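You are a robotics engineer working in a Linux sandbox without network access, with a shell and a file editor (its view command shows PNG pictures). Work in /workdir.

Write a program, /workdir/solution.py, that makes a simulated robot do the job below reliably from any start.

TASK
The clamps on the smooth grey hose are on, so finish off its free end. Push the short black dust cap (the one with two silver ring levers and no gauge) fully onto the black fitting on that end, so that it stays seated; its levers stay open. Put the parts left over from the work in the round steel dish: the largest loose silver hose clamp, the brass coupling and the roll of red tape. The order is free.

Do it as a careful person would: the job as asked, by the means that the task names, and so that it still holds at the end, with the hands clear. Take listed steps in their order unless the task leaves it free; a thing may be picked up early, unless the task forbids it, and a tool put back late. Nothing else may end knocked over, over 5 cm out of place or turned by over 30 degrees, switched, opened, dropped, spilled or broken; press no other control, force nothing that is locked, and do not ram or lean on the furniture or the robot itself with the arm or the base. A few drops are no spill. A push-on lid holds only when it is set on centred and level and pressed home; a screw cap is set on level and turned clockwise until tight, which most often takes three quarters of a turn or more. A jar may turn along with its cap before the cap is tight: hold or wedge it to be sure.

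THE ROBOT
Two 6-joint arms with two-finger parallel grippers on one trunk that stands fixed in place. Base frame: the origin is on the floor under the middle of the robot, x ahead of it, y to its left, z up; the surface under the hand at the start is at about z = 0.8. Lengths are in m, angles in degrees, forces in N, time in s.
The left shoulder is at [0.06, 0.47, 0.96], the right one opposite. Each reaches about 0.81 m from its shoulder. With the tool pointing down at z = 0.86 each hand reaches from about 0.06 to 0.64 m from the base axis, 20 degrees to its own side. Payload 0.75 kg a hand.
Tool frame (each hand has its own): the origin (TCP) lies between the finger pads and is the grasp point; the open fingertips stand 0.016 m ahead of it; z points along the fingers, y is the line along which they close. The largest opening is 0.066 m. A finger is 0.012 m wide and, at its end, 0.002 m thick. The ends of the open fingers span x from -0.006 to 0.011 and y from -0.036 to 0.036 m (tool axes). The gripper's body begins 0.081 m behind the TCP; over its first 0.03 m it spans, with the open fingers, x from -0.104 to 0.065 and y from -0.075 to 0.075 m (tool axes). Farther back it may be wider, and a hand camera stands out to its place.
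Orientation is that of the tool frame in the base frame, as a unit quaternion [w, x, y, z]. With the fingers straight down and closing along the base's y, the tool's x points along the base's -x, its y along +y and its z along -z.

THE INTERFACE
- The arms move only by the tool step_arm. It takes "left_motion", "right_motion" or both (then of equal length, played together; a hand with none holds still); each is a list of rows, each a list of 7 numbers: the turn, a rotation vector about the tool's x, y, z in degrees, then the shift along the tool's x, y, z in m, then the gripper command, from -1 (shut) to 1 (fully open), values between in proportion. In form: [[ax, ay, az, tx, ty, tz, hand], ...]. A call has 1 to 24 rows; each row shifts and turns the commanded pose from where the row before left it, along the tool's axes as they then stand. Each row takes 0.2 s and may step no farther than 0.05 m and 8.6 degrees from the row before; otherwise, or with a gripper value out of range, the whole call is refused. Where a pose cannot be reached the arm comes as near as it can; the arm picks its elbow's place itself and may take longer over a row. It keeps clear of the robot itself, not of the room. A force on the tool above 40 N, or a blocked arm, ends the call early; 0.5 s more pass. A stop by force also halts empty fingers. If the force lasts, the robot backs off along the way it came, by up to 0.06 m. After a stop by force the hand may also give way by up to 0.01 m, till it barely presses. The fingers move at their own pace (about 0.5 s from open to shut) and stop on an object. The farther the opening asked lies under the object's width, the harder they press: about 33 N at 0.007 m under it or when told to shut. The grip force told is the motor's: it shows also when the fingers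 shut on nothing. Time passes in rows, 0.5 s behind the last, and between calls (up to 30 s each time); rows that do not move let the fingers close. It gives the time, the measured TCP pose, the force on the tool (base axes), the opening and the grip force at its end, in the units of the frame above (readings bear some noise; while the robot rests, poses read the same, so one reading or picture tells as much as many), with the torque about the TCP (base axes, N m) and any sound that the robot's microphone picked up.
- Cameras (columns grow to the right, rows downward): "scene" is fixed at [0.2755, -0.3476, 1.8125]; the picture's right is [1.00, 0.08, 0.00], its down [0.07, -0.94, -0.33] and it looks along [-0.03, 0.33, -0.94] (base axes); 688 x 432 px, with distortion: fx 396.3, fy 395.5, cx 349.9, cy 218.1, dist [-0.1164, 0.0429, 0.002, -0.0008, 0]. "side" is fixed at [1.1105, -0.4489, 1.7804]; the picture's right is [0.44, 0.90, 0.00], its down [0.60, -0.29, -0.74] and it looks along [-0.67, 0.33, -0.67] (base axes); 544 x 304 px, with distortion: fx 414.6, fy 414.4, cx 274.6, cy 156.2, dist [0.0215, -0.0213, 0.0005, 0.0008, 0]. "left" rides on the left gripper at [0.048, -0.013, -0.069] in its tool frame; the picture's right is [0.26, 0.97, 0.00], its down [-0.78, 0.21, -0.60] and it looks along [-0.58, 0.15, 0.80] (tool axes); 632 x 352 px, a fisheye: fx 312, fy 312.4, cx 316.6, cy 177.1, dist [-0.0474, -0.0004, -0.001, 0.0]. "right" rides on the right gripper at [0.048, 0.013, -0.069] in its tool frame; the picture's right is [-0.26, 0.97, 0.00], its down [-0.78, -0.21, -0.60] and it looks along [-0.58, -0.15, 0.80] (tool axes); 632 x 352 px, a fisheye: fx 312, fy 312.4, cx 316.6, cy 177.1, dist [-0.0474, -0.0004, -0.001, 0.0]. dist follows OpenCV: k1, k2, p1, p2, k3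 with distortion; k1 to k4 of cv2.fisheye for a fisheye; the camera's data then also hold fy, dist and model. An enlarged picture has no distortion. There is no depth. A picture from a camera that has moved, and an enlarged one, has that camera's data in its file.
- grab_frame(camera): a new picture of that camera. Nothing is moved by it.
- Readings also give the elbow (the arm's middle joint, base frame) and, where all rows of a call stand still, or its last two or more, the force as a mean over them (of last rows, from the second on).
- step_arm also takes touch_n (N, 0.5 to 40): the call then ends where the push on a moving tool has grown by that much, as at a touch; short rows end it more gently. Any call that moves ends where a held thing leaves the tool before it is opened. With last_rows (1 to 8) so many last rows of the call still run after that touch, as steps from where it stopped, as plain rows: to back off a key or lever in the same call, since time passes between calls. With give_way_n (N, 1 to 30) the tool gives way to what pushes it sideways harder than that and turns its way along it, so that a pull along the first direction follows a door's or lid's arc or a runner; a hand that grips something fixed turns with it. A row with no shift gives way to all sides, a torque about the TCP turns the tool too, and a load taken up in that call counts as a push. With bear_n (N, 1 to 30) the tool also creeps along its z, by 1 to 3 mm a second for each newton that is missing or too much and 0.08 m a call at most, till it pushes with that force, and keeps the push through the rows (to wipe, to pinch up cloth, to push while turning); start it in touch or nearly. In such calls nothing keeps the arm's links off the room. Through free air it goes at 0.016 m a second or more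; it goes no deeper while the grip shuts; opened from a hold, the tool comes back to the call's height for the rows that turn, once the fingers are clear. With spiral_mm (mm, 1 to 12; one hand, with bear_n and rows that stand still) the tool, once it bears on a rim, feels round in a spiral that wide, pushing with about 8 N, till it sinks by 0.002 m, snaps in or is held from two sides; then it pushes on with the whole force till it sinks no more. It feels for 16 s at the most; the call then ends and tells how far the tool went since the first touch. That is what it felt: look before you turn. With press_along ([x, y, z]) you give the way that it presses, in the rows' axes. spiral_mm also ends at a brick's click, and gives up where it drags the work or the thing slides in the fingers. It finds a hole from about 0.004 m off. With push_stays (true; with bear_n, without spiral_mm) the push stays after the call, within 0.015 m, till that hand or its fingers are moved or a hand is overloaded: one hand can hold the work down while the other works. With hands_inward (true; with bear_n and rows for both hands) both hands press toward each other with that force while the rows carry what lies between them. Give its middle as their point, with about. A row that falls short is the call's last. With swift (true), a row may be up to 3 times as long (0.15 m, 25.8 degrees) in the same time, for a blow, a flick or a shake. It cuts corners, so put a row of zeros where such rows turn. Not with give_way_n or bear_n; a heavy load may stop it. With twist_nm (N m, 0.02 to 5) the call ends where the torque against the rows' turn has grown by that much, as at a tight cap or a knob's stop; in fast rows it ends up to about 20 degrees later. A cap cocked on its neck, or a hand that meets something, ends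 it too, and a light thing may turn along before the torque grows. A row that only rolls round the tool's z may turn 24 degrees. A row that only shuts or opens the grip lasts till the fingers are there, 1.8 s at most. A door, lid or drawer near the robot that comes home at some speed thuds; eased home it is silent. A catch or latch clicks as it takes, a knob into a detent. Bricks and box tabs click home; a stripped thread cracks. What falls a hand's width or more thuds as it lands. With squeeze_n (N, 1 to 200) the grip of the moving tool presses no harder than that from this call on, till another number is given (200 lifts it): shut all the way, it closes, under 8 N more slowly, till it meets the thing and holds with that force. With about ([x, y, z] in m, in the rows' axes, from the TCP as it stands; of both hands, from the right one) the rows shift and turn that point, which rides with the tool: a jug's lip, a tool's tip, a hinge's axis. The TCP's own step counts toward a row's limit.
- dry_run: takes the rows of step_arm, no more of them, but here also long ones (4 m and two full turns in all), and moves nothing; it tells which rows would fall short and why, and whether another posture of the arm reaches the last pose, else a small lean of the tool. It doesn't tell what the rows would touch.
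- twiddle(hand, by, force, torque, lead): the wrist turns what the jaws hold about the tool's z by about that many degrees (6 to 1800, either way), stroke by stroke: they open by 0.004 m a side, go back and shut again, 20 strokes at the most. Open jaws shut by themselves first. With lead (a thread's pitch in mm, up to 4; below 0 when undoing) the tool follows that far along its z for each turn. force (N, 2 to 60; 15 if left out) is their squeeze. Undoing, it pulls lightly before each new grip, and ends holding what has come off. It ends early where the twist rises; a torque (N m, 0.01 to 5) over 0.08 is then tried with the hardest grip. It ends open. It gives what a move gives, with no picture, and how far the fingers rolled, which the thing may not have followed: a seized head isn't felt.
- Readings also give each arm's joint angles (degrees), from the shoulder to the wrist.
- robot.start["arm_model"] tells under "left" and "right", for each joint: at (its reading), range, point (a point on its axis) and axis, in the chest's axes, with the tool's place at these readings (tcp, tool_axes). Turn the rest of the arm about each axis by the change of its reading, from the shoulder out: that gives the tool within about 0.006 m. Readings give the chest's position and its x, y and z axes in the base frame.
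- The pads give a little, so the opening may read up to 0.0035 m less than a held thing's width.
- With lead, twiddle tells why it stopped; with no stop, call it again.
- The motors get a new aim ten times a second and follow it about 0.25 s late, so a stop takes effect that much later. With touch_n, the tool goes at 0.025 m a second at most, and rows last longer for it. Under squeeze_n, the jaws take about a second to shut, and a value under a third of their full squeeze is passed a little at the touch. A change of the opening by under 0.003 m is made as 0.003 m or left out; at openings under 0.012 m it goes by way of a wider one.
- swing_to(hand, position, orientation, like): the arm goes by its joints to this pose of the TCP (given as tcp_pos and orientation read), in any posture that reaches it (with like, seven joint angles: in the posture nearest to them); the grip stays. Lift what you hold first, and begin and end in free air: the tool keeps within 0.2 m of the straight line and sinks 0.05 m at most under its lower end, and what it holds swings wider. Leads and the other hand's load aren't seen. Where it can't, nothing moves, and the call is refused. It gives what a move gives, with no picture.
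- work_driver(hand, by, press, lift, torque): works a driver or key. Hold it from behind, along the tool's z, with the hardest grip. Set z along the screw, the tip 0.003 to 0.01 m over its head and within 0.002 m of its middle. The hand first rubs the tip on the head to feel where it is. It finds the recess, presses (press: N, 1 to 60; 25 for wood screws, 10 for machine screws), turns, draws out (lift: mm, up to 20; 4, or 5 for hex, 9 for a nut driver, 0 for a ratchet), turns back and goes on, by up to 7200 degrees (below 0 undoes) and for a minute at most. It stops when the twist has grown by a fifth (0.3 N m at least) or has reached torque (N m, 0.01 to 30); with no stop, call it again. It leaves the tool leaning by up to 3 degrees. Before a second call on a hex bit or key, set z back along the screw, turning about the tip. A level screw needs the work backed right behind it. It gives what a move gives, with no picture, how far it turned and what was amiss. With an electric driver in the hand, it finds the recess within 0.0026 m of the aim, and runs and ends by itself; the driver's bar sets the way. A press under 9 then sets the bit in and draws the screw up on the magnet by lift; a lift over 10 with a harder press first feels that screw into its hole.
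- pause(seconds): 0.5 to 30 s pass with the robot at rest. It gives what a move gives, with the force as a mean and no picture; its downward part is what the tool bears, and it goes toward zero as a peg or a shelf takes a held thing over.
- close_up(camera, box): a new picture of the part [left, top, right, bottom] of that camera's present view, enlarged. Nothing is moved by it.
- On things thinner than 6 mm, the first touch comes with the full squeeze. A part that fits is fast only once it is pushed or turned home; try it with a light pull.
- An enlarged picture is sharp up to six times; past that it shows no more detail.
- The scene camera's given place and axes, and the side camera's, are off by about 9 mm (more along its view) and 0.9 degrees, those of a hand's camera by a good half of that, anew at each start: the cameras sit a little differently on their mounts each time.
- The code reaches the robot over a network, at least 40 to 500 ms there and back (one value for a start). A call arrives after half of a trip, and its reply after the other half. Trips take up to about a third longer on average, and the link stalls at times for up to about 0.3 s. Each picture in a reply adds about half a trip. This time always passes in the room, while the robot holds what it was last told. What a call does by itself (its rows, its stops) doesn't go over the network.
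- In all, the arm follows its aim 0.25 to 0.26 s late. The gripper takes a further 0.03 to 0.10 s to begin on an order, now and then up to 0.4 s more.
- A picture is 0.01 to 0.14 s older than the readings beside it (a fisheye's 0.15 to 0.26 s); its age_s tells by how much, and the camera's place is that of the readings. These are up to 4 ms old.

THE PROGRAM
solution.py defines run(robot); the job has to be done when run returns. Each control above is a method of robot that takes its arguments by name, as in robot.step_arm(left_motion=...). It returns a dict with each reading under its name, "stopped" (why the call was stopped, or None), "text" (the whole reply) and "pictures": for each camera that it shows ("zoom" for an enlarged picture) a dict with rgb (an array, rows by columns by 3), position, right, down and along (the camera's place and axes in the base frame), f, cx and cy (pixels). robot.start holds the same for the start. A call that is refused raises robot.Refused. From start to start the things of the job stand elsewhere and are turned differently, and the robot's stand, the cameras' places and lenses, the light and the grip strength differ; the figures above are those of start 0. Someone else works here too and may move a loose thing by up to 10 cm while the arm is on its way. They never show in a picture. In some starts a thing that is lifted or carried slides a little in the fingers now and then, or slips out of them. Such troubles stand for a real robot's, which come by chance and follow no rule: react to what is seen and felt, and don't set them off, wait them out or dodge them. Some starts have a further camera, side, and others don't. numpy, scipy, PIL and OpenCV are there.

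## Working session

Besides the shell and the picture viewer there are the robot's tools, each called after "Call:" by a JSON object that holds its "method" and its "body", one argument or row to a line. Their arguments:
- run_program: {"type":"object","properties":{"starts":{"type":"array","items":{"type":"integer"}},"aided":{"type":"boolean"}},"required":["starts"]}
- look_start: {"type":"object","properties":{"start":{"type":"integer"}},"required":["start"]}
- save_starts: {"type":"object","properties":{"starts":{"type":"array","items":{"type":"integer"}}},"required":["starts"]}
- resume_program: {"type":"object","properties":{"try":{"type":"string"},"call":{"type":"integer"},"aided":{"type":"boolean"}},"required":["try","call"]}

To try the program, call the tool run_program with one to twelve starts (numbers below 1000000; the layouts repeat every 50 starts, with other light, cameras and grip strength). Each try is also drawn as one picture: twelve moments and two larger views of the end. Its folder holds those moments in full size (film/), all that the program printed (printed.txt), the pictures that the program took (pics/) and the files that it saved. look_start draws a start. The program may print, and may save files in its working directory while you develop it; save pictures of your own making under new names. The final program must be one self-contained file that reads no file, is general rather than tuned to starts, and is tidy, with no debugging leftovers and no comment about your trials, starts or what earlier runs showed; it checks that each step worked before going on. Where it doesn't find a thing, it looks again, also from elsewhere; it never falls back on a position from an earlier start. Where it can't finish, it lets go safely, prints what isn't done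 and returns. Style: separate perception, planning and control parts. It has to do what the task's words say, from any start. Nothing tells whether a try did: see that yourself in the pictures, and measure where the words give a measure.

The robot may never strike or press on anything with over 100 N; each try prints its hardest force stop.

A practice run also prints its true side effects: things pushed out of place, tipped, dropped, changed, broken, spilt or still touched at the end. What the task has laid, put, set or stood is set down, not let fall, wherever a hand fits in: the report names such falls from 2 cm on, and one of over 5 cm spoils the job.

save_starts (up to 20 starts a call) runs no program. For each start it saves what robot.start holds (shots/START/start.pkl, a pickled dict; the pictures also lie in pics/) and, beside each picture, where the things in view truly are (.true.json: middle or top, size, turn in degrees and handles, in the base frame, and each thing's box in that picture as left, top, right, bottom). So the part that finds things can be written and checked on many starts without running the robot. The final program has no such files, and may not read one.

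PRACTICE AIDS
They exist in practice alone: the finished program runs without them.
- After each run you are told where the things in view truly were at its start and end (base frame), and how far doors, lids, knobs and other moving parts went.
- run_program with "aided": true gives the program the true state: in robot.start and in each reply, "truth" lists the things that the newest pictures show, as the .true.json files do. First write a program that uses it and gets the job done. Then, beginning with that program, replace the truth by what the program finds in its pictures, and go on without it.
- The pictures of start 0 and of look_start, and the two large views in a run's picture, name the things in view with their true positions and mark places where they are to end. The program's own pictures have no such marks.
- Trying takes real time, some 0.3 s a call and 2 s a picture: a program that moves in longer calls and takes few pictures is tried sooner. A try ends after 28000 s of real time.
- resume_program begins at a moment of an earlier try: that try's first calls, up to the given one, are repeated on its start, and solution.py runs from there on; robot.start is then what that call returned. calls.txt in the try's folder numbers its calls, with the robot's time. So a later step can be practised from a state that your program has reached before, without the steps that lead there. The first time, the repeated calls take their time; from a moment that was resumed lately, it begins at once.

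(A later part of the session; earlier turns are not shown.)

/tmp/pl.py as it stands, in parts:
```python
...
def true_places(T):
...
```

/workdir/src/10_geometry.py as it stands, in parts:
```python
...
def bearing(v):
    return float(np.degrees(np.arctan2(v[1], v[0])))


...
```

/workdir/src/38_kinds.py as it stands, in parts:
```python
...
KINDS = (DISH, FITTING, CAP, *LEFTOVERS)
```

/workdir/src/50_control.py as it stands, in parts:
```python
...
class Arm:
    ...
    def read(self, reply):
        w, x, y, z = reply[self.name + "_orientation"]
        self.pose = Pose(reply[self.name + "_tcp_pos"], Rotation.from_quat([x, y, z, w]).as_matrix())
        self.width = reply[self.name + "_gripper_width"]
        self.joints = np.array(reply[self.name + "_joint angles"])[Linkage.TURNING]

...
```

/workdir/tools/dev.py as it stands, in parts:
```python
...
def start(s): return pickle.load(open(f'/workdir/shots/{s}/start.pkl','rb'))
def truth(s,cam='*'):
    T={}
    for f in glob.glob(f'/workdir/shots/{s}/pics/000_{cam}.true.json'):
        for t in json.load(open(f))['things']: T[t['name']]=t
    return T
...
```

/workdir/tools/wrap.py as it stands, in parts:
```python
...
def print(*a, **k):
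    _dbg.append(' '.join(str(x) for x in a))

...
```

```bash
cd /workdir; cat src/35_survey.py src/38_kinds.py tools/build.sh tools/wrap.py tools/fits.py tools/dev.py; cat /tmp/pl.py
```

```text
# ---------------------------------------------------------------------------
# Perception: finding things on the bench
# ---------------------------------------------------------------------------

BENCH = 0.8


def round_kernel(radius):
    return cv2.getStructuringElement(cv2.MORPH_ELLIPSE, (2 * radius + 1, 2 * radius + 1))


def ramp(values, low, high):
    return np.clip((values - low) / (high - low), 0, 1).astype(np.float32)


def colour_planes(rgb, seen):
    """How red, golden, blue and light each pixel is beside the picture's usual colour."""
    r, g, b = np.moveaxis(np.log(cv2.GaussianBlur(rgb.astype(np.float32), (0, 0), 0.7) + 12), -1, 0)
    red, yellow, light = ((p - np.median(p[seen])) * seen for p in (r - g, g - b, (r + g + b) / 3))
    return {"red": ramp(red, 0.25, 0.45), "blue": ramp(-yellow - red, 0.05, 0.14), "light": light,
            "gold": ramp(yellow + 0.5 * red, 0.13, 0.27) * ramp(yellow - 0.5 * red, 0.0, 0.08)}


def grey_plane(view):
    return np.sqrt(view.rgb.astype(np.float32).mean(2) + 4)


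def brass_plane(view):
    """The hull of the largest golden patch."""
    gold = colour_planes(view.rgb, view.rgb.max(2) > 0)["gold"] > 0.9
    gold = cv2.morphologyEx(gold.astype(np.uint8), cv2.MORPH_OPEN, round_kernel(3))
    patches = cv2.findContours(cv2.morphologyEx(gold, cv2.MORPH_CLOSE, round_kernel(9)),
                               cv2.RETR_EXTERNAL, cv2.CHAIN_APPROX_SIMPLE)[0]
    plane = np.zeros(gold.shape, np.float32)
    if patches:
        cv2.fillConvexPoly(plane, cv2.convexHull(max(patches, key=cv2.contourArea)), 1.0)
    return plane


class TopView:
    """Part of the bench as from straight above, a pixel to the millimetre: rows run along x, columns along y."""

    LEVEL = BENCH + 0.016

    def __init__(self, view, low, high, hidden=()):
        self.eye = view.pose.p
        grid = np.meshgrid(np.arange(low[0], high[0], MM), np.arange(low[1], high[1], MM), [self.LEVEL], indexing="ij")
        self.places = np.concatenate(grid, -1)
        pixels = view.project(self.places)
        clear = np.ones(view.rgb.shape[:2], np.uint8)
        for points in hidden:
            cv2.fillConvexPoly(clear, cv2.convexHull(np.round(view.project(points)).astype(np.int32)), 0)
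        self.rgb = sample(view.rgb, pixels)
        self.seen = view.shows(pixels) & (sample(clear, pixels) > 0) & (self.rgb.max(2) > 0)
        self.planes = planes = colour_planes(self.rgb, self.seen if self.seen.any() else ~self.seen)
        light = planes["light"]
        gleam = np.minimum(cv2.morphologyEx(light, cv2.MORPH_TOPHAT, round_kernel(6)), light + 0.2)
        planes.update(gleam=ramp(gleam, 0.25, 0.6), pale=ramp(light, 0.15, 0.45), bright=ramp(light, 0.4, 0.8))
        planes["near gleam"] = cv2.dilate(planes["gleam"], round_kernel(1))
        planes["gold"] = cv2.morphologyEx(planes["gold"], cv2.MORPH_CLOSE, round_kernel(7))
        planes["unseen"] = np.float32(~self.seen)

    def find(self, pattern, allowed):
        """The pose at which the pattern matches best among the allowed places, and how well."""
        best, barred = (-np.inf, None, None), ~allowed(self.places)
        for yaw, kernels in pattern.kernels.items():
            scores = sum(cv2.filter2D(self.planes[name], -1, kernel, borderType=cv2.BORDER_CONSTANT)
                         for name, kernel in kernels.items())
            scores = cv2.GaussianBlur(scores, (0, 0), 0.8) - 2 * barred
            if scores.max() > best[0]:
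                best = (float(scores.max()), np.unravel_index(scores.argmax(), scores.shape), yaw)
        score, cell, yaw = best
        ray = self.places[cell] - self.eye
        x, y, _ = self.eye + ray * (BENCH + pattern.level - self.eye[2]) / ray[2]
        return frame((x, y, BENCH), heading(yaw)), score


class Pattern:
    """A thing's looks from above: (plane, weight, strokes) each; a stroke is (x0, y0, x1, y1, near, far) in mm
    and covers what lies between those distances from the line."""

    def __init__(self, level, yaws, *regions):
        self.level, self.regions = level * MM, regions
        self.radius = int(max(max(map(abs, s[:4])) + s[5] for *_, strokes in regions for s in strokes)) + 8
        self.kernels = {yaw: self.drawn(yaw) for yaw in yaws}

    def drawn(self, yaw):
        span = np.arange(-self.radius, self.radius + 1.0)
        grid = np.dstack(np.meshgrid(span, span, indexing="ij")) @ turn(UP, yaw)[:2, :2]
        kernels = {}
        for name, weight, strokes in self.regions:
            covered = np.zeros(grid.shape[:2], bool)
            for x0, y0, x1, y1, near, far in strokes:
                line, offset = np.array([x1 - x0, y1 - y0]), grid - (x0, y0)
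                share = np.clip(offset @ line / max(line @ line, 1e-9), 0, 1)
                distance = np.linalg.norm(offset - share[..., None] * line, axis=2)
                covered |= (distance >= near) & (distance <= far)
            kernels[name] = kernels.get(name, 0) + np.float32(covered * weight / covered.sum())
        return kernels


def ring(near, far, x=0.0, y=0.0):
    return x, y, x, y, near, far


TAPE_LOOKS = Pattern(17, [0], ("red", 1, [ring(22, 29)]), ("red", -1, [ring(0, 12)]), ("red", -1, [ring(38, 45)]))
COUPLING_LOOKS = Pattern(14, range(0, 180, 10),
                         ("gold", 1, [(-20, y, 20, y, 0, 5) for y in (-7, 0, 7)]),
                         ("gold", -1, [(-14, 0, 14, 0, 20, 28)]))
CLAMP_LOOKS = Pattern(11, range(0, 360, 15),
                      ("near gleam", 0.8, [ring(19, 20.2)]), ("pale", 0.2, [(24, -6, 24, 15, 0, 3)]),
                      ("pale", -0.6, [ring(0, 15)]), ("gleam", -0.6, [ring(24, 29)]), ("red", -1, [ring(22, 29)]))
DISH_LOOKS = Pattern(28, [0], ("pale", 1, [ring(0, 70)]), ("pale", -0.8, [ring(80, 90)]),
                     ("unseen", -0.4, [ring(80, 90)]))
CAP_LOOKS = Pattern(20, range(0, 360, 6),
                    ("near gleam", 0.55, [(-4, s * 24.5, 17, s * 50, 0, 1) for s in (1, -1)]),
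                    ("near gleam", 0.3, [ring(7.4, 8.6, 22.9, s * 44.7) for s in (1, -1)]),
                    ("near gleam", 0.15, [ring(0, 3, -14, s * 23.5) for s in (1, -1)]),
                    ("gleam", -0.7, [(-25, 0, 20, 0, 0, 14)] + [(-14, s * 34, 3, s * 54, 0, 4) for s in (1, -1)]))
FITTING_LOOKS = Pattern(26, range(0, 360, 8),
                        ("bright", 0.55, [(-41, -5, -41, 5, 0, 4), (-56, -6, -56, 6, 0, 4)]),
                        ("blue", 0.45, [(-76, 0, -90, 0, 0, 7)]),
                        ("pale", -0.5, [(-22, 0, -5, 0, 0, 9)]),
                        ("pale", -0.5, [(-85, s * 28, -10, s * 28, 0, 3) for s in (1, -1)]))


@dataclass(eq=False)
class Kind:
    """A thing of the job. Its footprint lists upright cylinders (x, y, radius, top), in mm."""

    name: str
    parts: list
    looks: Pattern
    footprint: list
    least_match: float
    least_fit: float
    rest: Pose = Pose()
    plane: Callable = grey_plane
    yaw_spread: float = 1.0

    def cylinders(self, pose):
        table = np.array(self.footprint) * MM
        return np.column_stack([pose(table[:, :3] * (1, 1, 0))[:, :2], table[:, 2], BENCH + table[:, 3]])


TAPE = Kind("red tape", tape_model(), TAPE_LOOKS, [(0, 0, 31, 19)], 0.6, 0.35)
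COUPLING = Kind("brass coupling", coupling_model(), COUPLING_LOOKS, [(x, 0, 17, 27) for x in (-13, 0, 13)], 0.6, 0.1,
                plane=brass_plane, yaw_spread=7)
CLAMP = Kind("wide clamp", clamp_model(), CLAMP_LOOKS, [(0, 0, 21, 11), (24, -3, 6, 11), (24, 13, 6, 11)], 0.55, 0.33,
             yaw_spread=10)
DISH = Kind("dish", dish_model(), DISH_LOOKS, [(0, 0, 75, 42)], 0.45, 0.3)
CAP = Kind("dust cap", cap_model(), CAP_LOOKS,
           [(-12, 0, 27, 36), (-32, 0, 19, 36)] + [(x, s * y, r, 23) for s in (1, -1)
                                                   for x, y, r in ((3, 33, 9), (21, 46, 11))],
           0.62, 0.28, rest=Pose(mm(0, 0, 18)), yaw_spread=5)
FITTING = Kind("hose fitting", fitting_model(), FITTING_LOOKS, [(-15, 0, 18, 35), (-50, 0, 26, 45), (-100, 0, 30, 60)],
               0.7, 0.3, rest=frame(mm(0, 0, 21), (1, 0, 0.09)), yaw_spread=6)
LEFTOVERS = (COUPLING, CLAMP, TAPE)
KINDS = (DISH, FITTING, CAP, *LEFTOVERS)
#!/bin/bash
# [REPLAY="'013',113"] build.sh main.py [clean]
cd /workdir
cat src/[0-8]*.py $1 > solution.py
[ -z "$2" ] && { cat tools/wrap.py; echo "_REPLAY = (${REPLAY})"; } >> solution.py
python3 -m py_compile solution.py && wc -l solution.py


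import pickle as _pickle
import builtins as _b
_dbg = []
def print(*a, **k):
    _dbg.append(' '.join(str(x) for x in a))

class _Rec:
    def __init__(s, robot):
        s._r = robot; s.start = robot.start; s.Refused = robot.Refused; s.n = 0; s.old = []
        if _REPLAY:
            s.old = _load(*_REPLAY); s.start = s.old[0][2]
        s.log = [('start', {}, _slim(s.start))]
    def __getattr__(s, name):
        def f(**k):
            if len(s.log) < len(s.old):
                n0, k0, r = s.old[len(s.log)]
                assert n0 == name and (name != 'step_arm' or all(np.allclose(k0[m], k[m], atol=1e-6) for m in k if 'motion' in m)), ('replay differs', len(s.log), n0, name)
            else:
                r = getattr(s._r, name)(**k)
            s.log.append((name, k, _slim(r)))
            if r.get('stopped') or 'out of reach' in r['text'] or 'sound' in r['text'] or 'heard' in r['text']:
                print('   [%d] %s' % (len(s.log) - 1, name), (r.get('stopped') or '')[:90], [l[:150] for l in r['text'].split('\n') if not l.startswith(('left_', 'right_', 'chest', 'clock', 'left joints', 'right joints'))])
            return r
        return f
def _slim(r):
    r = dict(r)
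    r['pictures'] = {c: {k: v for k, v in p.items() if k != 'rgb'} for c, p in r.get('pictures', {}).items()}
    return r
_run = run
def run(robot):
    np.set_printoptions(precision=4, suppress=True, linewidth=170)
    rec = _Rec(robot)
    try:
        _run(rec)
    except Exception:
        import traceback; _dbg.append(traceback.format_exc()); _b.print(traceback.format_exc()[-600:])
    finally:
        open('dbg.txt', 'w').write('\n'.join(_dbg) + '\n')
        _pickle.dump(rec.log, open('log.pkl', 'wb'))
_shots = [0]
def note(view, items, guess=None, pose=None, score=0, tag=''):
    im = (255 * (view.rgb[..., ::-1] / 255.) ** 0.6).astype(np.uint8).copy()
    for j, (parts, where, others) in enumerate(items):
        o = Outline(parts, where, view, others)
        for p in view.project(where(o.points))[::2]:
            cv2.circle(im, (int(round(p[0])), int(round(p[1]))), 1, [(0, 255, 0), (255, 100, 255), (255, 255, 0)][j % 3], -1)
    _shots[0] += 1
    cv2.putText(im, '%d %s %.2f' % (_shots[0], tag, score), (4, 22), 0, 0.7, (0, 255, 255), 2)
    cv2.imwrite('fit%03d.jpg' % _shots[0], im)
    if guess is not None:
        d = (guess.inv() @ pose).vector()
        print('  fit%d %s score %.2f moved' % (_shots[0], tag, score), np.round(d[:3] * 1000, 1), np.round(np.degrees(d[3:]), 1), 'at', np.round(pose.p, 3), 'yaw %.1f pitch %.1f' % (bearing(pose.R[:, 0]), np.degrees(np.arcsin(pose.R[2, 0]))))

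def _load(run, count):
    import glob, os
    run = glob.glob('/workdir/runs/%s*' % run)[0]
    L = _pickle.load(open(run + '/log.pkl', 'rb'))
    fs = sorted(f for f in glob.glob(run + '/pics/*.png') if not os.path.basename(f).startswith('000_'))
    calls = [r for n, k, r in L[1:] if r['pictures']]
    rgb = lambda f: cv2.imread(f)[..., ::-1].copy()
    for c, p in L[0][2]['pictures'].items(): p['rgb'] = rgb(run + '/pics/000_%s.png' % c)
    keep = {id(r) for n, k, r in L[:count + 1]}
    for f, r in zip(fs[len(fs) - len(calls):], calls):
        if id(r) in keep:
            for p in r['pictures'].values(): p['rgb'] = rgb(f)
    return L[:count + 1]


def _f(x):
    if isinstance(x, Pose): return '(%s y%.0f p%.0f)' % (' '.join('%.3f' % v for v in x.p), bearing(x.R[:, 0]), np.degrees(np.arcsin(np.clip(x.R[2, 0], -1, 1))))
    if isinstance(x, Arm): return x.name[0].upper()
    if isinstance(x, Kind): return x.name.split()[-1]
    if isinstance(x, (list, tuple)): return '[' + ' '.join(_f(v) for v in x) + ']'
    if isinstance(x, float): return '%.3f' % x
    if isinstance(x, np.ndarray): return str(np.round(x * 1000, 1))
    return str(x)[:12] if isinstance(x, (int, str, bool, np.bool_)) or x is None else type(x).__name__
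def _st(a): return '%s p%s off%s w%.1f q%s s%.3f' % (a.name[0].upper(), np.round(a.pose.p, 3), np.round((a.aim.p - a.pose.p) * 1000), a.width * 1000, np.round(a.joints), stretch(a, a.pose))
def _hook(cls, name, after=None, before=True):
    old = getattr(cls, name)
    def new(self, *a, **k):
        rig = getattr(self, 'rig', self); n = len(rig.robot.log) - 1
        if before: print('[%d] %s %s' % (n, name, ' '.join(_f(x) for x in a)))
        try: r = old(self, *a, **k)
        except Mishap as e:
            if not getattr(e, 'told', 0): e.told = 1; print('   MISHAP in', name, str(e)[:150])
            raise
        if after: print('     [%d] %s: %s' % (len(rig.robot.log) - 1, name, after(self, r, *a, **k)))
        return r
    setattr(cls, name, new)
_solve = Fitter.solve
def _solve2(self, *a, **k):
    pose, score = _solve(self, *a, **k)
    note(self.image.view, [(self.parts, pose, self.others)], self.guess, pose, score); return pose, score
Fitter.solve = _solve2
_find = TopView.find
_scores = []
def _find2(self, pattern, allowed):
    pose, score = _find(self, pattern, allowed); _scores.append('%s %.2f' % ([k.name.split()[-1] for k in KINDS if k.looks is pattern][0], score)); return pose, score
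TopView.find = _find2
def _sc():
    best = {}
    for s in _scores: n, v = s.split(); best[n] = max(best.get(n, -9), float(v))
    _scores.clear(); return str(best).replace("'", '')
if 'Sight' in globals():
    _hook(Sight, 'search', lambda s, r, *a: _sc() + ' ' + ' '.join(_f(k) + _f(p) for k, p in s.places.items()), False)
    _hook(Sight, 'spot', lambda s, r, arm, kind: _sc() + _f(s.places[kind]), False)
    for _n in ('look_round', 'inspect', 'stow', 'find_dish', 'put_on_bench'): _hook(Handler, _n)
    _hook(Handler, 'close_on', lambda s, r, arm, kind, grip, hold: _st(arm) + ' lean %.0f twist %.0f err %s' % (lean(arm.pose), twist(arm, arm.pose), _f((arm.load.held @ hold).p)), False)
    _hook(Handler, 'let_go', lambda s, r, arm, w: _st(arm), False)
    _hook(Handler, 'set_down', None)
    for _n in ('hand_over', 'take_hose', 'insert', 'part_hands', 'lay_hose_back', 'stand_left_up'): _hook(Capper, _n)
    _hook(Capper, 'draw_hose', lambda s, r: _st(s.right) + _f(s.right.carried()) + ' held' + _f(s.right.load.held.p))
    _hook(Capper, 'measure', lambda s, r, *a, **k: 'mouth %s axis %s %s' % (_f(r[2]), np.round(np.degrees((r[0].inv() @ r[1]).R[1:, 0]), 1), _st(s.left)), False)
    _hook(Capper, 'bear', lambda s, r, f: 'f=%d L%s R%s %s' % (f, *(np.round([l for l in s.rig.robot.log if 'clock' in l[2]][-1][2][h + '_ft_force']) for h in ('left', 'right')), _st(s.right)), False)
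import sys,glob,cv2,numpy as np
sys.path.insert(0,'/workdir/tools')
from mont import mont,lab
run=glob.glob('/workdir/runs/%s*'%sys.argv[1])[0]; a=int(sys.argv[2]); b=int(sys.argv[3]); size=int(sys.argv[4]) if len(sys.argv)>4 else 380
fs=[f for f in sorted(glob.glob(run+'/**/fit*.jpg',recursive=True)) if a<=int(f[-7:-4])<=b]
ims=[cv2.imread(f) for f in fs]; ims=[cv2.resize(im,None,fx=size/max(im.shape),fy=size/max(im.shape),interpolation=cv2.INTER_AREA) for im in ims]
ims=[cv2.copyMakeBorder(im,0,size-im.shape[0],0,size-im.shape[1],cv2.BORDER_CONSTANT) for im in ims]
mont(ims,max(1,min(len(ims),1900//size)),'/workdir/v/a.png')
import sys,glob,json,pickle,os
sys.path.insert(0,'/workdir/tools')
from mont import mont,lab
for _f in sorted(glob.glob('/workdir/src/[0-8]*.py')): exec(compile(open(_f).read(),_f,'exec'))
np.set_printoptions(precision=4,suppress=True,linewidth=170)
def start(s): return pickle.load(open(f'/workdir/shots/{s}/start.pkl','rb'))
def truth(s,cam='*'):
    T={}
    for f in glob.glob(f'/workdir/shots/{s}/pics/000_{cam}.true.json'):
        for t in json.load(open(f))['things']: T[t['name']]=t
    return T
def loadpic(f):
    d=json.load(open(f[:-4]+'.json')); d['rgb']=cv2.imread(f)[...,::-1].copy(); return d
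def ortho(v,x0,x1,y0,y1,z,res=0.001,grid=0.05):
    # picture up = +x, left = +y
    xs=np.arange(x1,x0,-res); ys=np.arange(y1,y0,-res)
    P=np.stack(np.broadcast_arrays(xs[:,None],ys[None,:],z),-1)
    im=sample(v.rgb,v.project(P))[...,::-1].copy()
    im=(255*(im/255.)**0.6).astype(np.uint8)
    if grid:
        for x in np.arange(np.ceil(x0/grid)*grid,x1,grid):
            for y in np.arange(np.ceil(y0/grid)*grid,y1,grid):
                cv2.circle(im,(int(round((y1-y)/res)),int(round((x1-x)/res))),1,(0,255,0),-1)
            cv2.putText(im,'%.2f'%x,(0,int((x1-x)/res)),0,0.35,(0,255,0))
        for y in np.arange(np.ceil(y0/grid)*grid,y1,grid*2): cv2.putText(im,'%.2f'%y,(int((y1-y)/res)-12,im.shape[0]-3),0,0.35,(0,255,0))
    return im
def gam(im,g=0.7): return (255*(im/255.)**g).astype(np.uint8)
def sheet(fs,cols,size,out='/workdir/v/a.png',g=0.7):
    ims=[]
    for f in fs:
        im=cv2.imread(f); k=size/im.shape[1]
        ims.append(lab(cv2.resize(gam(im,g),None,fx=k,fy=k,interpolation=cv2.INTER_AREA),f.split('/')[-3][-9:]+' '+f.split('/')[-1][:-4]))
    mont(ims,cols,out)
def overlay(view,items,g=0.6,k=1):
    im=gam(view.rgb[...,::-1],g).copy()
    if k!=1: im=cv2.resize(im,None,fx=k,fy=k,interpolation=cv2.INTER_CUBIC if k>1 else cv2.INTER_AREA)
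    for j,it in enumerate(items):
        parts,pose=it[:2]; o=Outline(parts,pose,view,it[2] if len(it)>2 else ())
        for p in view.project(pose(o.points)):
            cv2.circle(im,(int(round((p[0]+.5)*k-.5)),int(round((p[1]+.5)*k-.5))),0 if k<1 else 1,[(0,255,0),(255,100,255),(255,255,0)][j%3],-1)
    return im
exec(open('/workdir/tools/kin.py').read())
def runpics(run):
    """[(file, call index, camera asked, last readings)] for the pictures the program took"""
    L=pickle.load(open(run+'/log.pkl','rb')); fs=sorted(f for f in glob.glob(run+'/pics/*.png') if not os.path.basename(f).startswith('000_')); out=[]; last=L[0][2]
    calls=[]
    for i,(n,k,r) in enumerate(L):
        if 'clock' in r and 'left_tcp_pos' in r: last=r
        if i and r['pictures']: calls.append((i,k.get('camera'),last))
    return [(f,*c) for f,c in zip(fs[len(fs)-len(calls):],calls)]
exec(open('/workdir/tools/dev.py').read())
import time,types
N={'insulating tape':TAPE,'brass coupling':COUPLING,'wide hose clamp':CLAMP,'steel parts dish':DISH,'dust cap':CAP,'cam adapter':FITTING}
def true_places(T):
    out={}
    for n,k in N.items():
        if n not in T: continue
        t=T[n]; c=np.array(t['centre']); c[2]=0.8; yaw=t['yaw']
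        if k is CAP: yaw+=90; c+=0.024*heading(yaw)
        if k is FITTING: yaw-=90; c+=0.033*heading(yaw)
        if k is CLAMP: c-=0.0045*heading(yaw)
        out[k]=frame(c,heading(yaw))@k.rest
    return out
if __name__=='__main__':
  for s in range(40):
    st=start(s); L,R=Arm('left',st),Arm('right',st); P=true_places(truth(s)); out=''; corners=[p.p for p in P.values()]; t0=time.time(); cont={}
    ob=lambda k: np.concatenate([q.cylinders(p) for q,p in P.items() if q is not k])
    for k in LEFTOVERS:
        if k not in P or DISH not in P: out+=' | ?'; continue
        h=plan_hold(L,GRIPS[k],P[k],ob(k)); out+=' | '+k.name[:4]
        if h is None:
            h=plan_hold(R,GRIPS[k],P[k],ob(k))
            if h is None: out+=' NONE'; continue
            g=plan_relay(R,L,Load(k,h.inv(),GRIPS[k].widths.mean(),[]),GRIPS[k],corners,ob(k))
            if g is None: out+=' NORELAY'; continue
            q=g@h.inv(); P[k]=frame(np.r_[q.p[:2],0.8],q.R[:,0]*(1,1,0)); out+=' relay%s'%np.round(q.p[:2],2); h=plan_hold(L,GRIPS[k],P[k],ob(k))
        H=P[k]@h; out+=' l%.0f c%.0f'%(lean(H),min(99,1000*clearance(H(hand_points(GRIPS[k].opening)),ob(k))))
        del P[k]; C=np.concatenate([np.zeros((0,4))]+[o.cylinders(p) for o,p in cont.items()])
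        g=plan_drop(L,Load(k,h.inv(),GRIPS[k].widths.mean(),[]),P[DISH],C,SLOTS[k]); q=(g@h.inv()).shifted(-P[DISH].p); cont[k]=q; out+=' d%s g%.0f'%(np.round(q.p[:2]*1000).astype(int),min(99,1000*footprint_gap(k.cylinders(q),C)))
    if CAP in P: h=plan_hold(R,HANDOVER_GRIP,P[CAP],ob(CAP)); out+=' | cap '+('%.0f'%lean(P[CAP]@h) if h else 'NONE')
    if FITTING in P: H=P[FITTING]@HOSE_HOLD; path=plan_draw(L,H,P[FITTING]); out+=' draw %.3f R%.3f'%(apart(path[-1].p,H.p),stretch(R,path[-1]))
    print(s,out,'%.0fs'%(time.time()-t0))
```

View /workdir/start0/pics/000_scene.png

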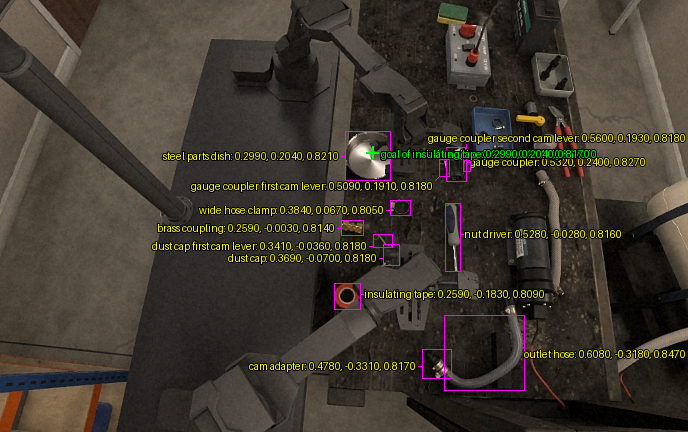

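```bash
cd /workdir; cat > /tmp/pos.py <<'E'
exec(open('/tmp/pl.py').read().split("if __name__")[0])
for s in range(40):
    P=true_places(truth(s)); st=start(s)
    print(s, ' '.join('%s(%.2f %.2f %4.0f)'%(k.name.split()[-1][:4],*P[k].p[:2],bearing(P[k].R[:,0])) for k in KINDS if k in P))
E
python3 /tmp/pos.py
```

```text
0 dish(0.30 0.20   78) fitt(0.45 -0.31  138) cap(0.34 -0.07  180) coup(0.26 -0.00   -8) clam(0.39 0.07  178) tape(0.26 -0.18   72)
1 dish(0.34 0.27  -71) fitt(0.45 -0.21  138) cap(0.34 0.03  180) coup(0.27 0.06 -123) clam(0.39 0.13   11) tape(0.30 -0.17   28)
2 dish(0.37 0.24    2) fitt(0.45 -0.26  138) cap(0.34 -0.02  180) coup(0.29 0.05 -165) clam(0.42 0.06 -136) tape(0.27 -0.20   14)
3 dish(0.32 0.23   62) fitt(0.45 -0.31  138) cap(0.34 -0.07  180) coup(0.30 0.01 -174) clam(0.41 0.06 -176) tape(0.26 -0.10  -96)
4 dish(0.33 0.21 -179) fitt(0.45 -0.26  138) cap(0.34 -0.02  180) coup(0.31 0.06  147) clam(0.40 0.06  -28) tape(0.30 -0.14  115)
5 dish(0.40 0.23 -169) fitt(0.45 -0.26  138) cap(0.34 -0.02  180) coup(0.28 0.07 -108) clam(0.45 0.08  137) tape(0.31 -0.15 -164)
6 dish(0.35 0.23   90) fitt(0.45 -0.26  138) cap(0.34 -0.02  180) coup(0.26 -0.01   72) clam(0.44 -0.02   96) tape(0.33 -0.10 -157)
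7 dish(0.40 0.24   64) fitt(0.45 -0.31  138) cap(0.35 -0.07  180) coup(0.31 0.01  116) clam(0.45 -0.01 -118) tape(0.26 -0.18    2)
8 dish(0.40 0.23   90) fitt(0.50 -0.26  138) cap(0.39 -0.02  180) coup(0.30 0.10  -51) clam(0.50 0.02 -133) tape(0.34 -0.21   38)
9 dish(0.38 0.19   24) fitt(0.45 -0.31  138) cap(0.34 -0.07  180) coup(0.27 0.02  -50) clam(0.45 -0.06    8) tape(0.30 -0.21  177)
10 dish(0.42 0.29   89) fitt(0.50 -0.26  138) cap(0.39 -0.02  180) coup(0.40 0.07   36) clam(0.50 0.07   95) tape(0.36 -0.13  110)
11 dish(0.40 0.18   79) fitt(0.50 -0.26  138) cap(0.39 -0.02  180) coup(0.31 0.05 -144) clam(0.44 0.05  -14) tape(0.37 -0.16   23)
12 dish(0.44 0.25  146) fitt(0.50 -0.26  138) cap(0.39 -0.02  180) coup(0.37 0.08  164) clam(0.48 0.09  -78) tape(0.39 -0.15  177)
13 dish(0.35 0.25  -95) fitt(0.45 -0.26  138) cap(0.34 -0.02  180) coup(0.31 0.08  -47) clam(0.39 0.05   58) tape(0.27 -0.07 -116)
14 dish(0.35 0.22  -66) fitt(0.45 -0.31  138) cap(0.34 -0.07  180) coup(0.31 0.03  -68) clam(0.43 -0.00  137) tape(0.28 -0.22   78)
15 dish(0.37 0.31   12) fitt(0.45 -0.21  138) cap(0.34 0.03  180) coup(0.28 0.12   -6) clam(0.45 0.09  -35) tape(0.33 -0.07   38)
16 dish(0.39 0.30  -22) fitt(0.45 -0.26  138) cap(0.34 -0.02  180) coup(0.32 0.12   25) clam(0.45 0.07  -83) tape(0.30 -0.11   14)
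17 dish(0.38 0.24   93) fitt(0.50 -0.26  138) cap(0.39 -0.02  180) coup(0.33 0.00 -134) clam(0.41 0.06   11) tape(0.35 -0.20 -152)
18 dish(0.35 0.28 -116) fitt(0.45 -0.26  138) cap(0.34 -0.02  180) coup(0.31 0.07  151) clam(0.45 0.08   65) tape(0.27 -0.06 -132)
19 dish(0.38 0.23 -152) fitt(0.45 -0.31  138) cap(0.34 -0.07  180) coup(0.30 0.03 -128) clam(0.46 0.01  176) tape(0.26 -0.08  -87)
20 dish(0.42 0.18  -90) fitt(0.50 -0.31  138) cap(0.39 -0.07  180) coup(0.34 0.04  -91) clam(0.50 0.05  121) tape(0.34 -0.26   -6)
21 dish(0.37 0.24  175) fitt(0.45 -0.26  138) cap(0.34 -0.02  180) coup(0.29 0.06   -4) clam(0.45 0.03 -164) tape(0.28 -0.18 -142)
22 dish(0.38 0.32  -55) fitt(0.45 -0.21  138) cap(0.34 0.03  180) coup(0.27 0.13 -111) clam(0.40 0.11   29) tape(0.36 -0.06   99)
23 dish(0.40 0.34 -158) fitt(0.50 -0.21  138) cap(0.39 0.03  180) coup(0.36 0.12   56) clam(0.43 0.16   10) tape(0.35 -0.08  -14)
24 dish(0.38 0.20  -36) fitt(0.45 -0.31  138) cap(0.34 -0.07  180) coup(0.30 -0.04  155) clam(0.43 0.05   16) tape(0.29 -0.18  -39)
25 dish(0.37 0.16 -164) fitt(0.50 -0.31  138) cap(0.39 -0.07  180) coup(0.33 -0.05 -173) clam(0.45 0.02   15) tape(0.32 -0.12   98)
26 dish(0.37 0.29  -65) fitt(0.45 -0.26  138) cap(0.34 -0.02  180) coup(0.28 0.12  -63) clam(0.41 0.07  119) tape(0.29 -0.04  146)
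27 dish(0.38 0.20  142) fitt(0.45 -0.31  138) cap(0.34 -0.07  180) coup(0.32 0.01 -120) clam(0.46 -0.00  153) tape(0.26 -0.24  174)
28 dish(0.37 0.24  -52) fitt(0.45 -0.26  138) cap(0.34 -0.02  180) coup(0.31 0.05   48) clam(0.44 0.04   54) tape(0.28 -0.05   21)
29 dish(0.38 0.28 -179) fitt(0.45 -0.21  138) cap(0.34 0.03  180) coup(0.26 0.13 -146) clam(0.43 0.03  -88) tape(0.33 -0.17   16)
30 dish(0.35 0.21  176) fitt(0.45 -0.31  138) cap(0.34 -0.07  180) coup(0.25 0.04   90) clam(0.39 -0.01  136) tape(0.34 -0.16 -140)
31 dish(0.41 0.19   81) fitt(0.50 -0.31  138) cap(0.39 -0.07  180) coup(0.32 -0.03   46) clam(0.44 0.05  138) tape(0.34 -0.15  136)
32 dish(0.37 0.21  143) fitt(0.50 -0.21  138) cap(0.39 0.03  180) coup(0.34 0.06  -43) clam(0.49 0.07  -78) tape(0.32 -0.14  -90)
33 dish(0.43 0.18 -155) fitt(0.50 -0.31  138) cap(0.39 -0.07  180) coup(0.33 -0.04   -5) clam(0.48 0.03   97) tape(0.32 -0.16   47)
34 dish(0.42 0.19  160) fitt(0.50 -0.31  138) cap(0.39 -0.07  180) coup(0.34 -0.05  -64) clam(0.47 0.01   48) tape(0.36 -0.23 -116)
35 dish(0.38 0.22 -108) fitt(0.50 -0.26  138) cap(0.39 -0.02  180) coup(0.32 0.07  -71) clam(0.47 0.04 -174) tape(0.33 -0.20  118)
36 dish(0.35 0.21   75) fitt(0.45 -0.31  138) cap(0.34 -0.07  180) coup(0.26 -0.02   66) clam(0.37 0.05 -104) tape(0.28 -0.19   67)
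37 dish(0.42 0.30  100) fitt(0.50 -0.26  138) cap(0.39 -0.02  180) coup(0.40 0.16  174) clam(0.50 0.06   61) tape(0.31 -0.01  -14)
38 dish(0.39 0.34  -24) fitt(0.45 -0.21  138) cap(0.34 0.03  180) coup(0.32 0.15    7) clam(0.45 0.18   67) tape(0.27 0.02  -70)
39 dish(0.33 0.27  -46) fitt(0.45 -0.26  138) cap(0.34 -0.02  180) coup(0.30 0.07 -149) clam(0.40 0.06   46) tape(0.27 -0.17  151)
```

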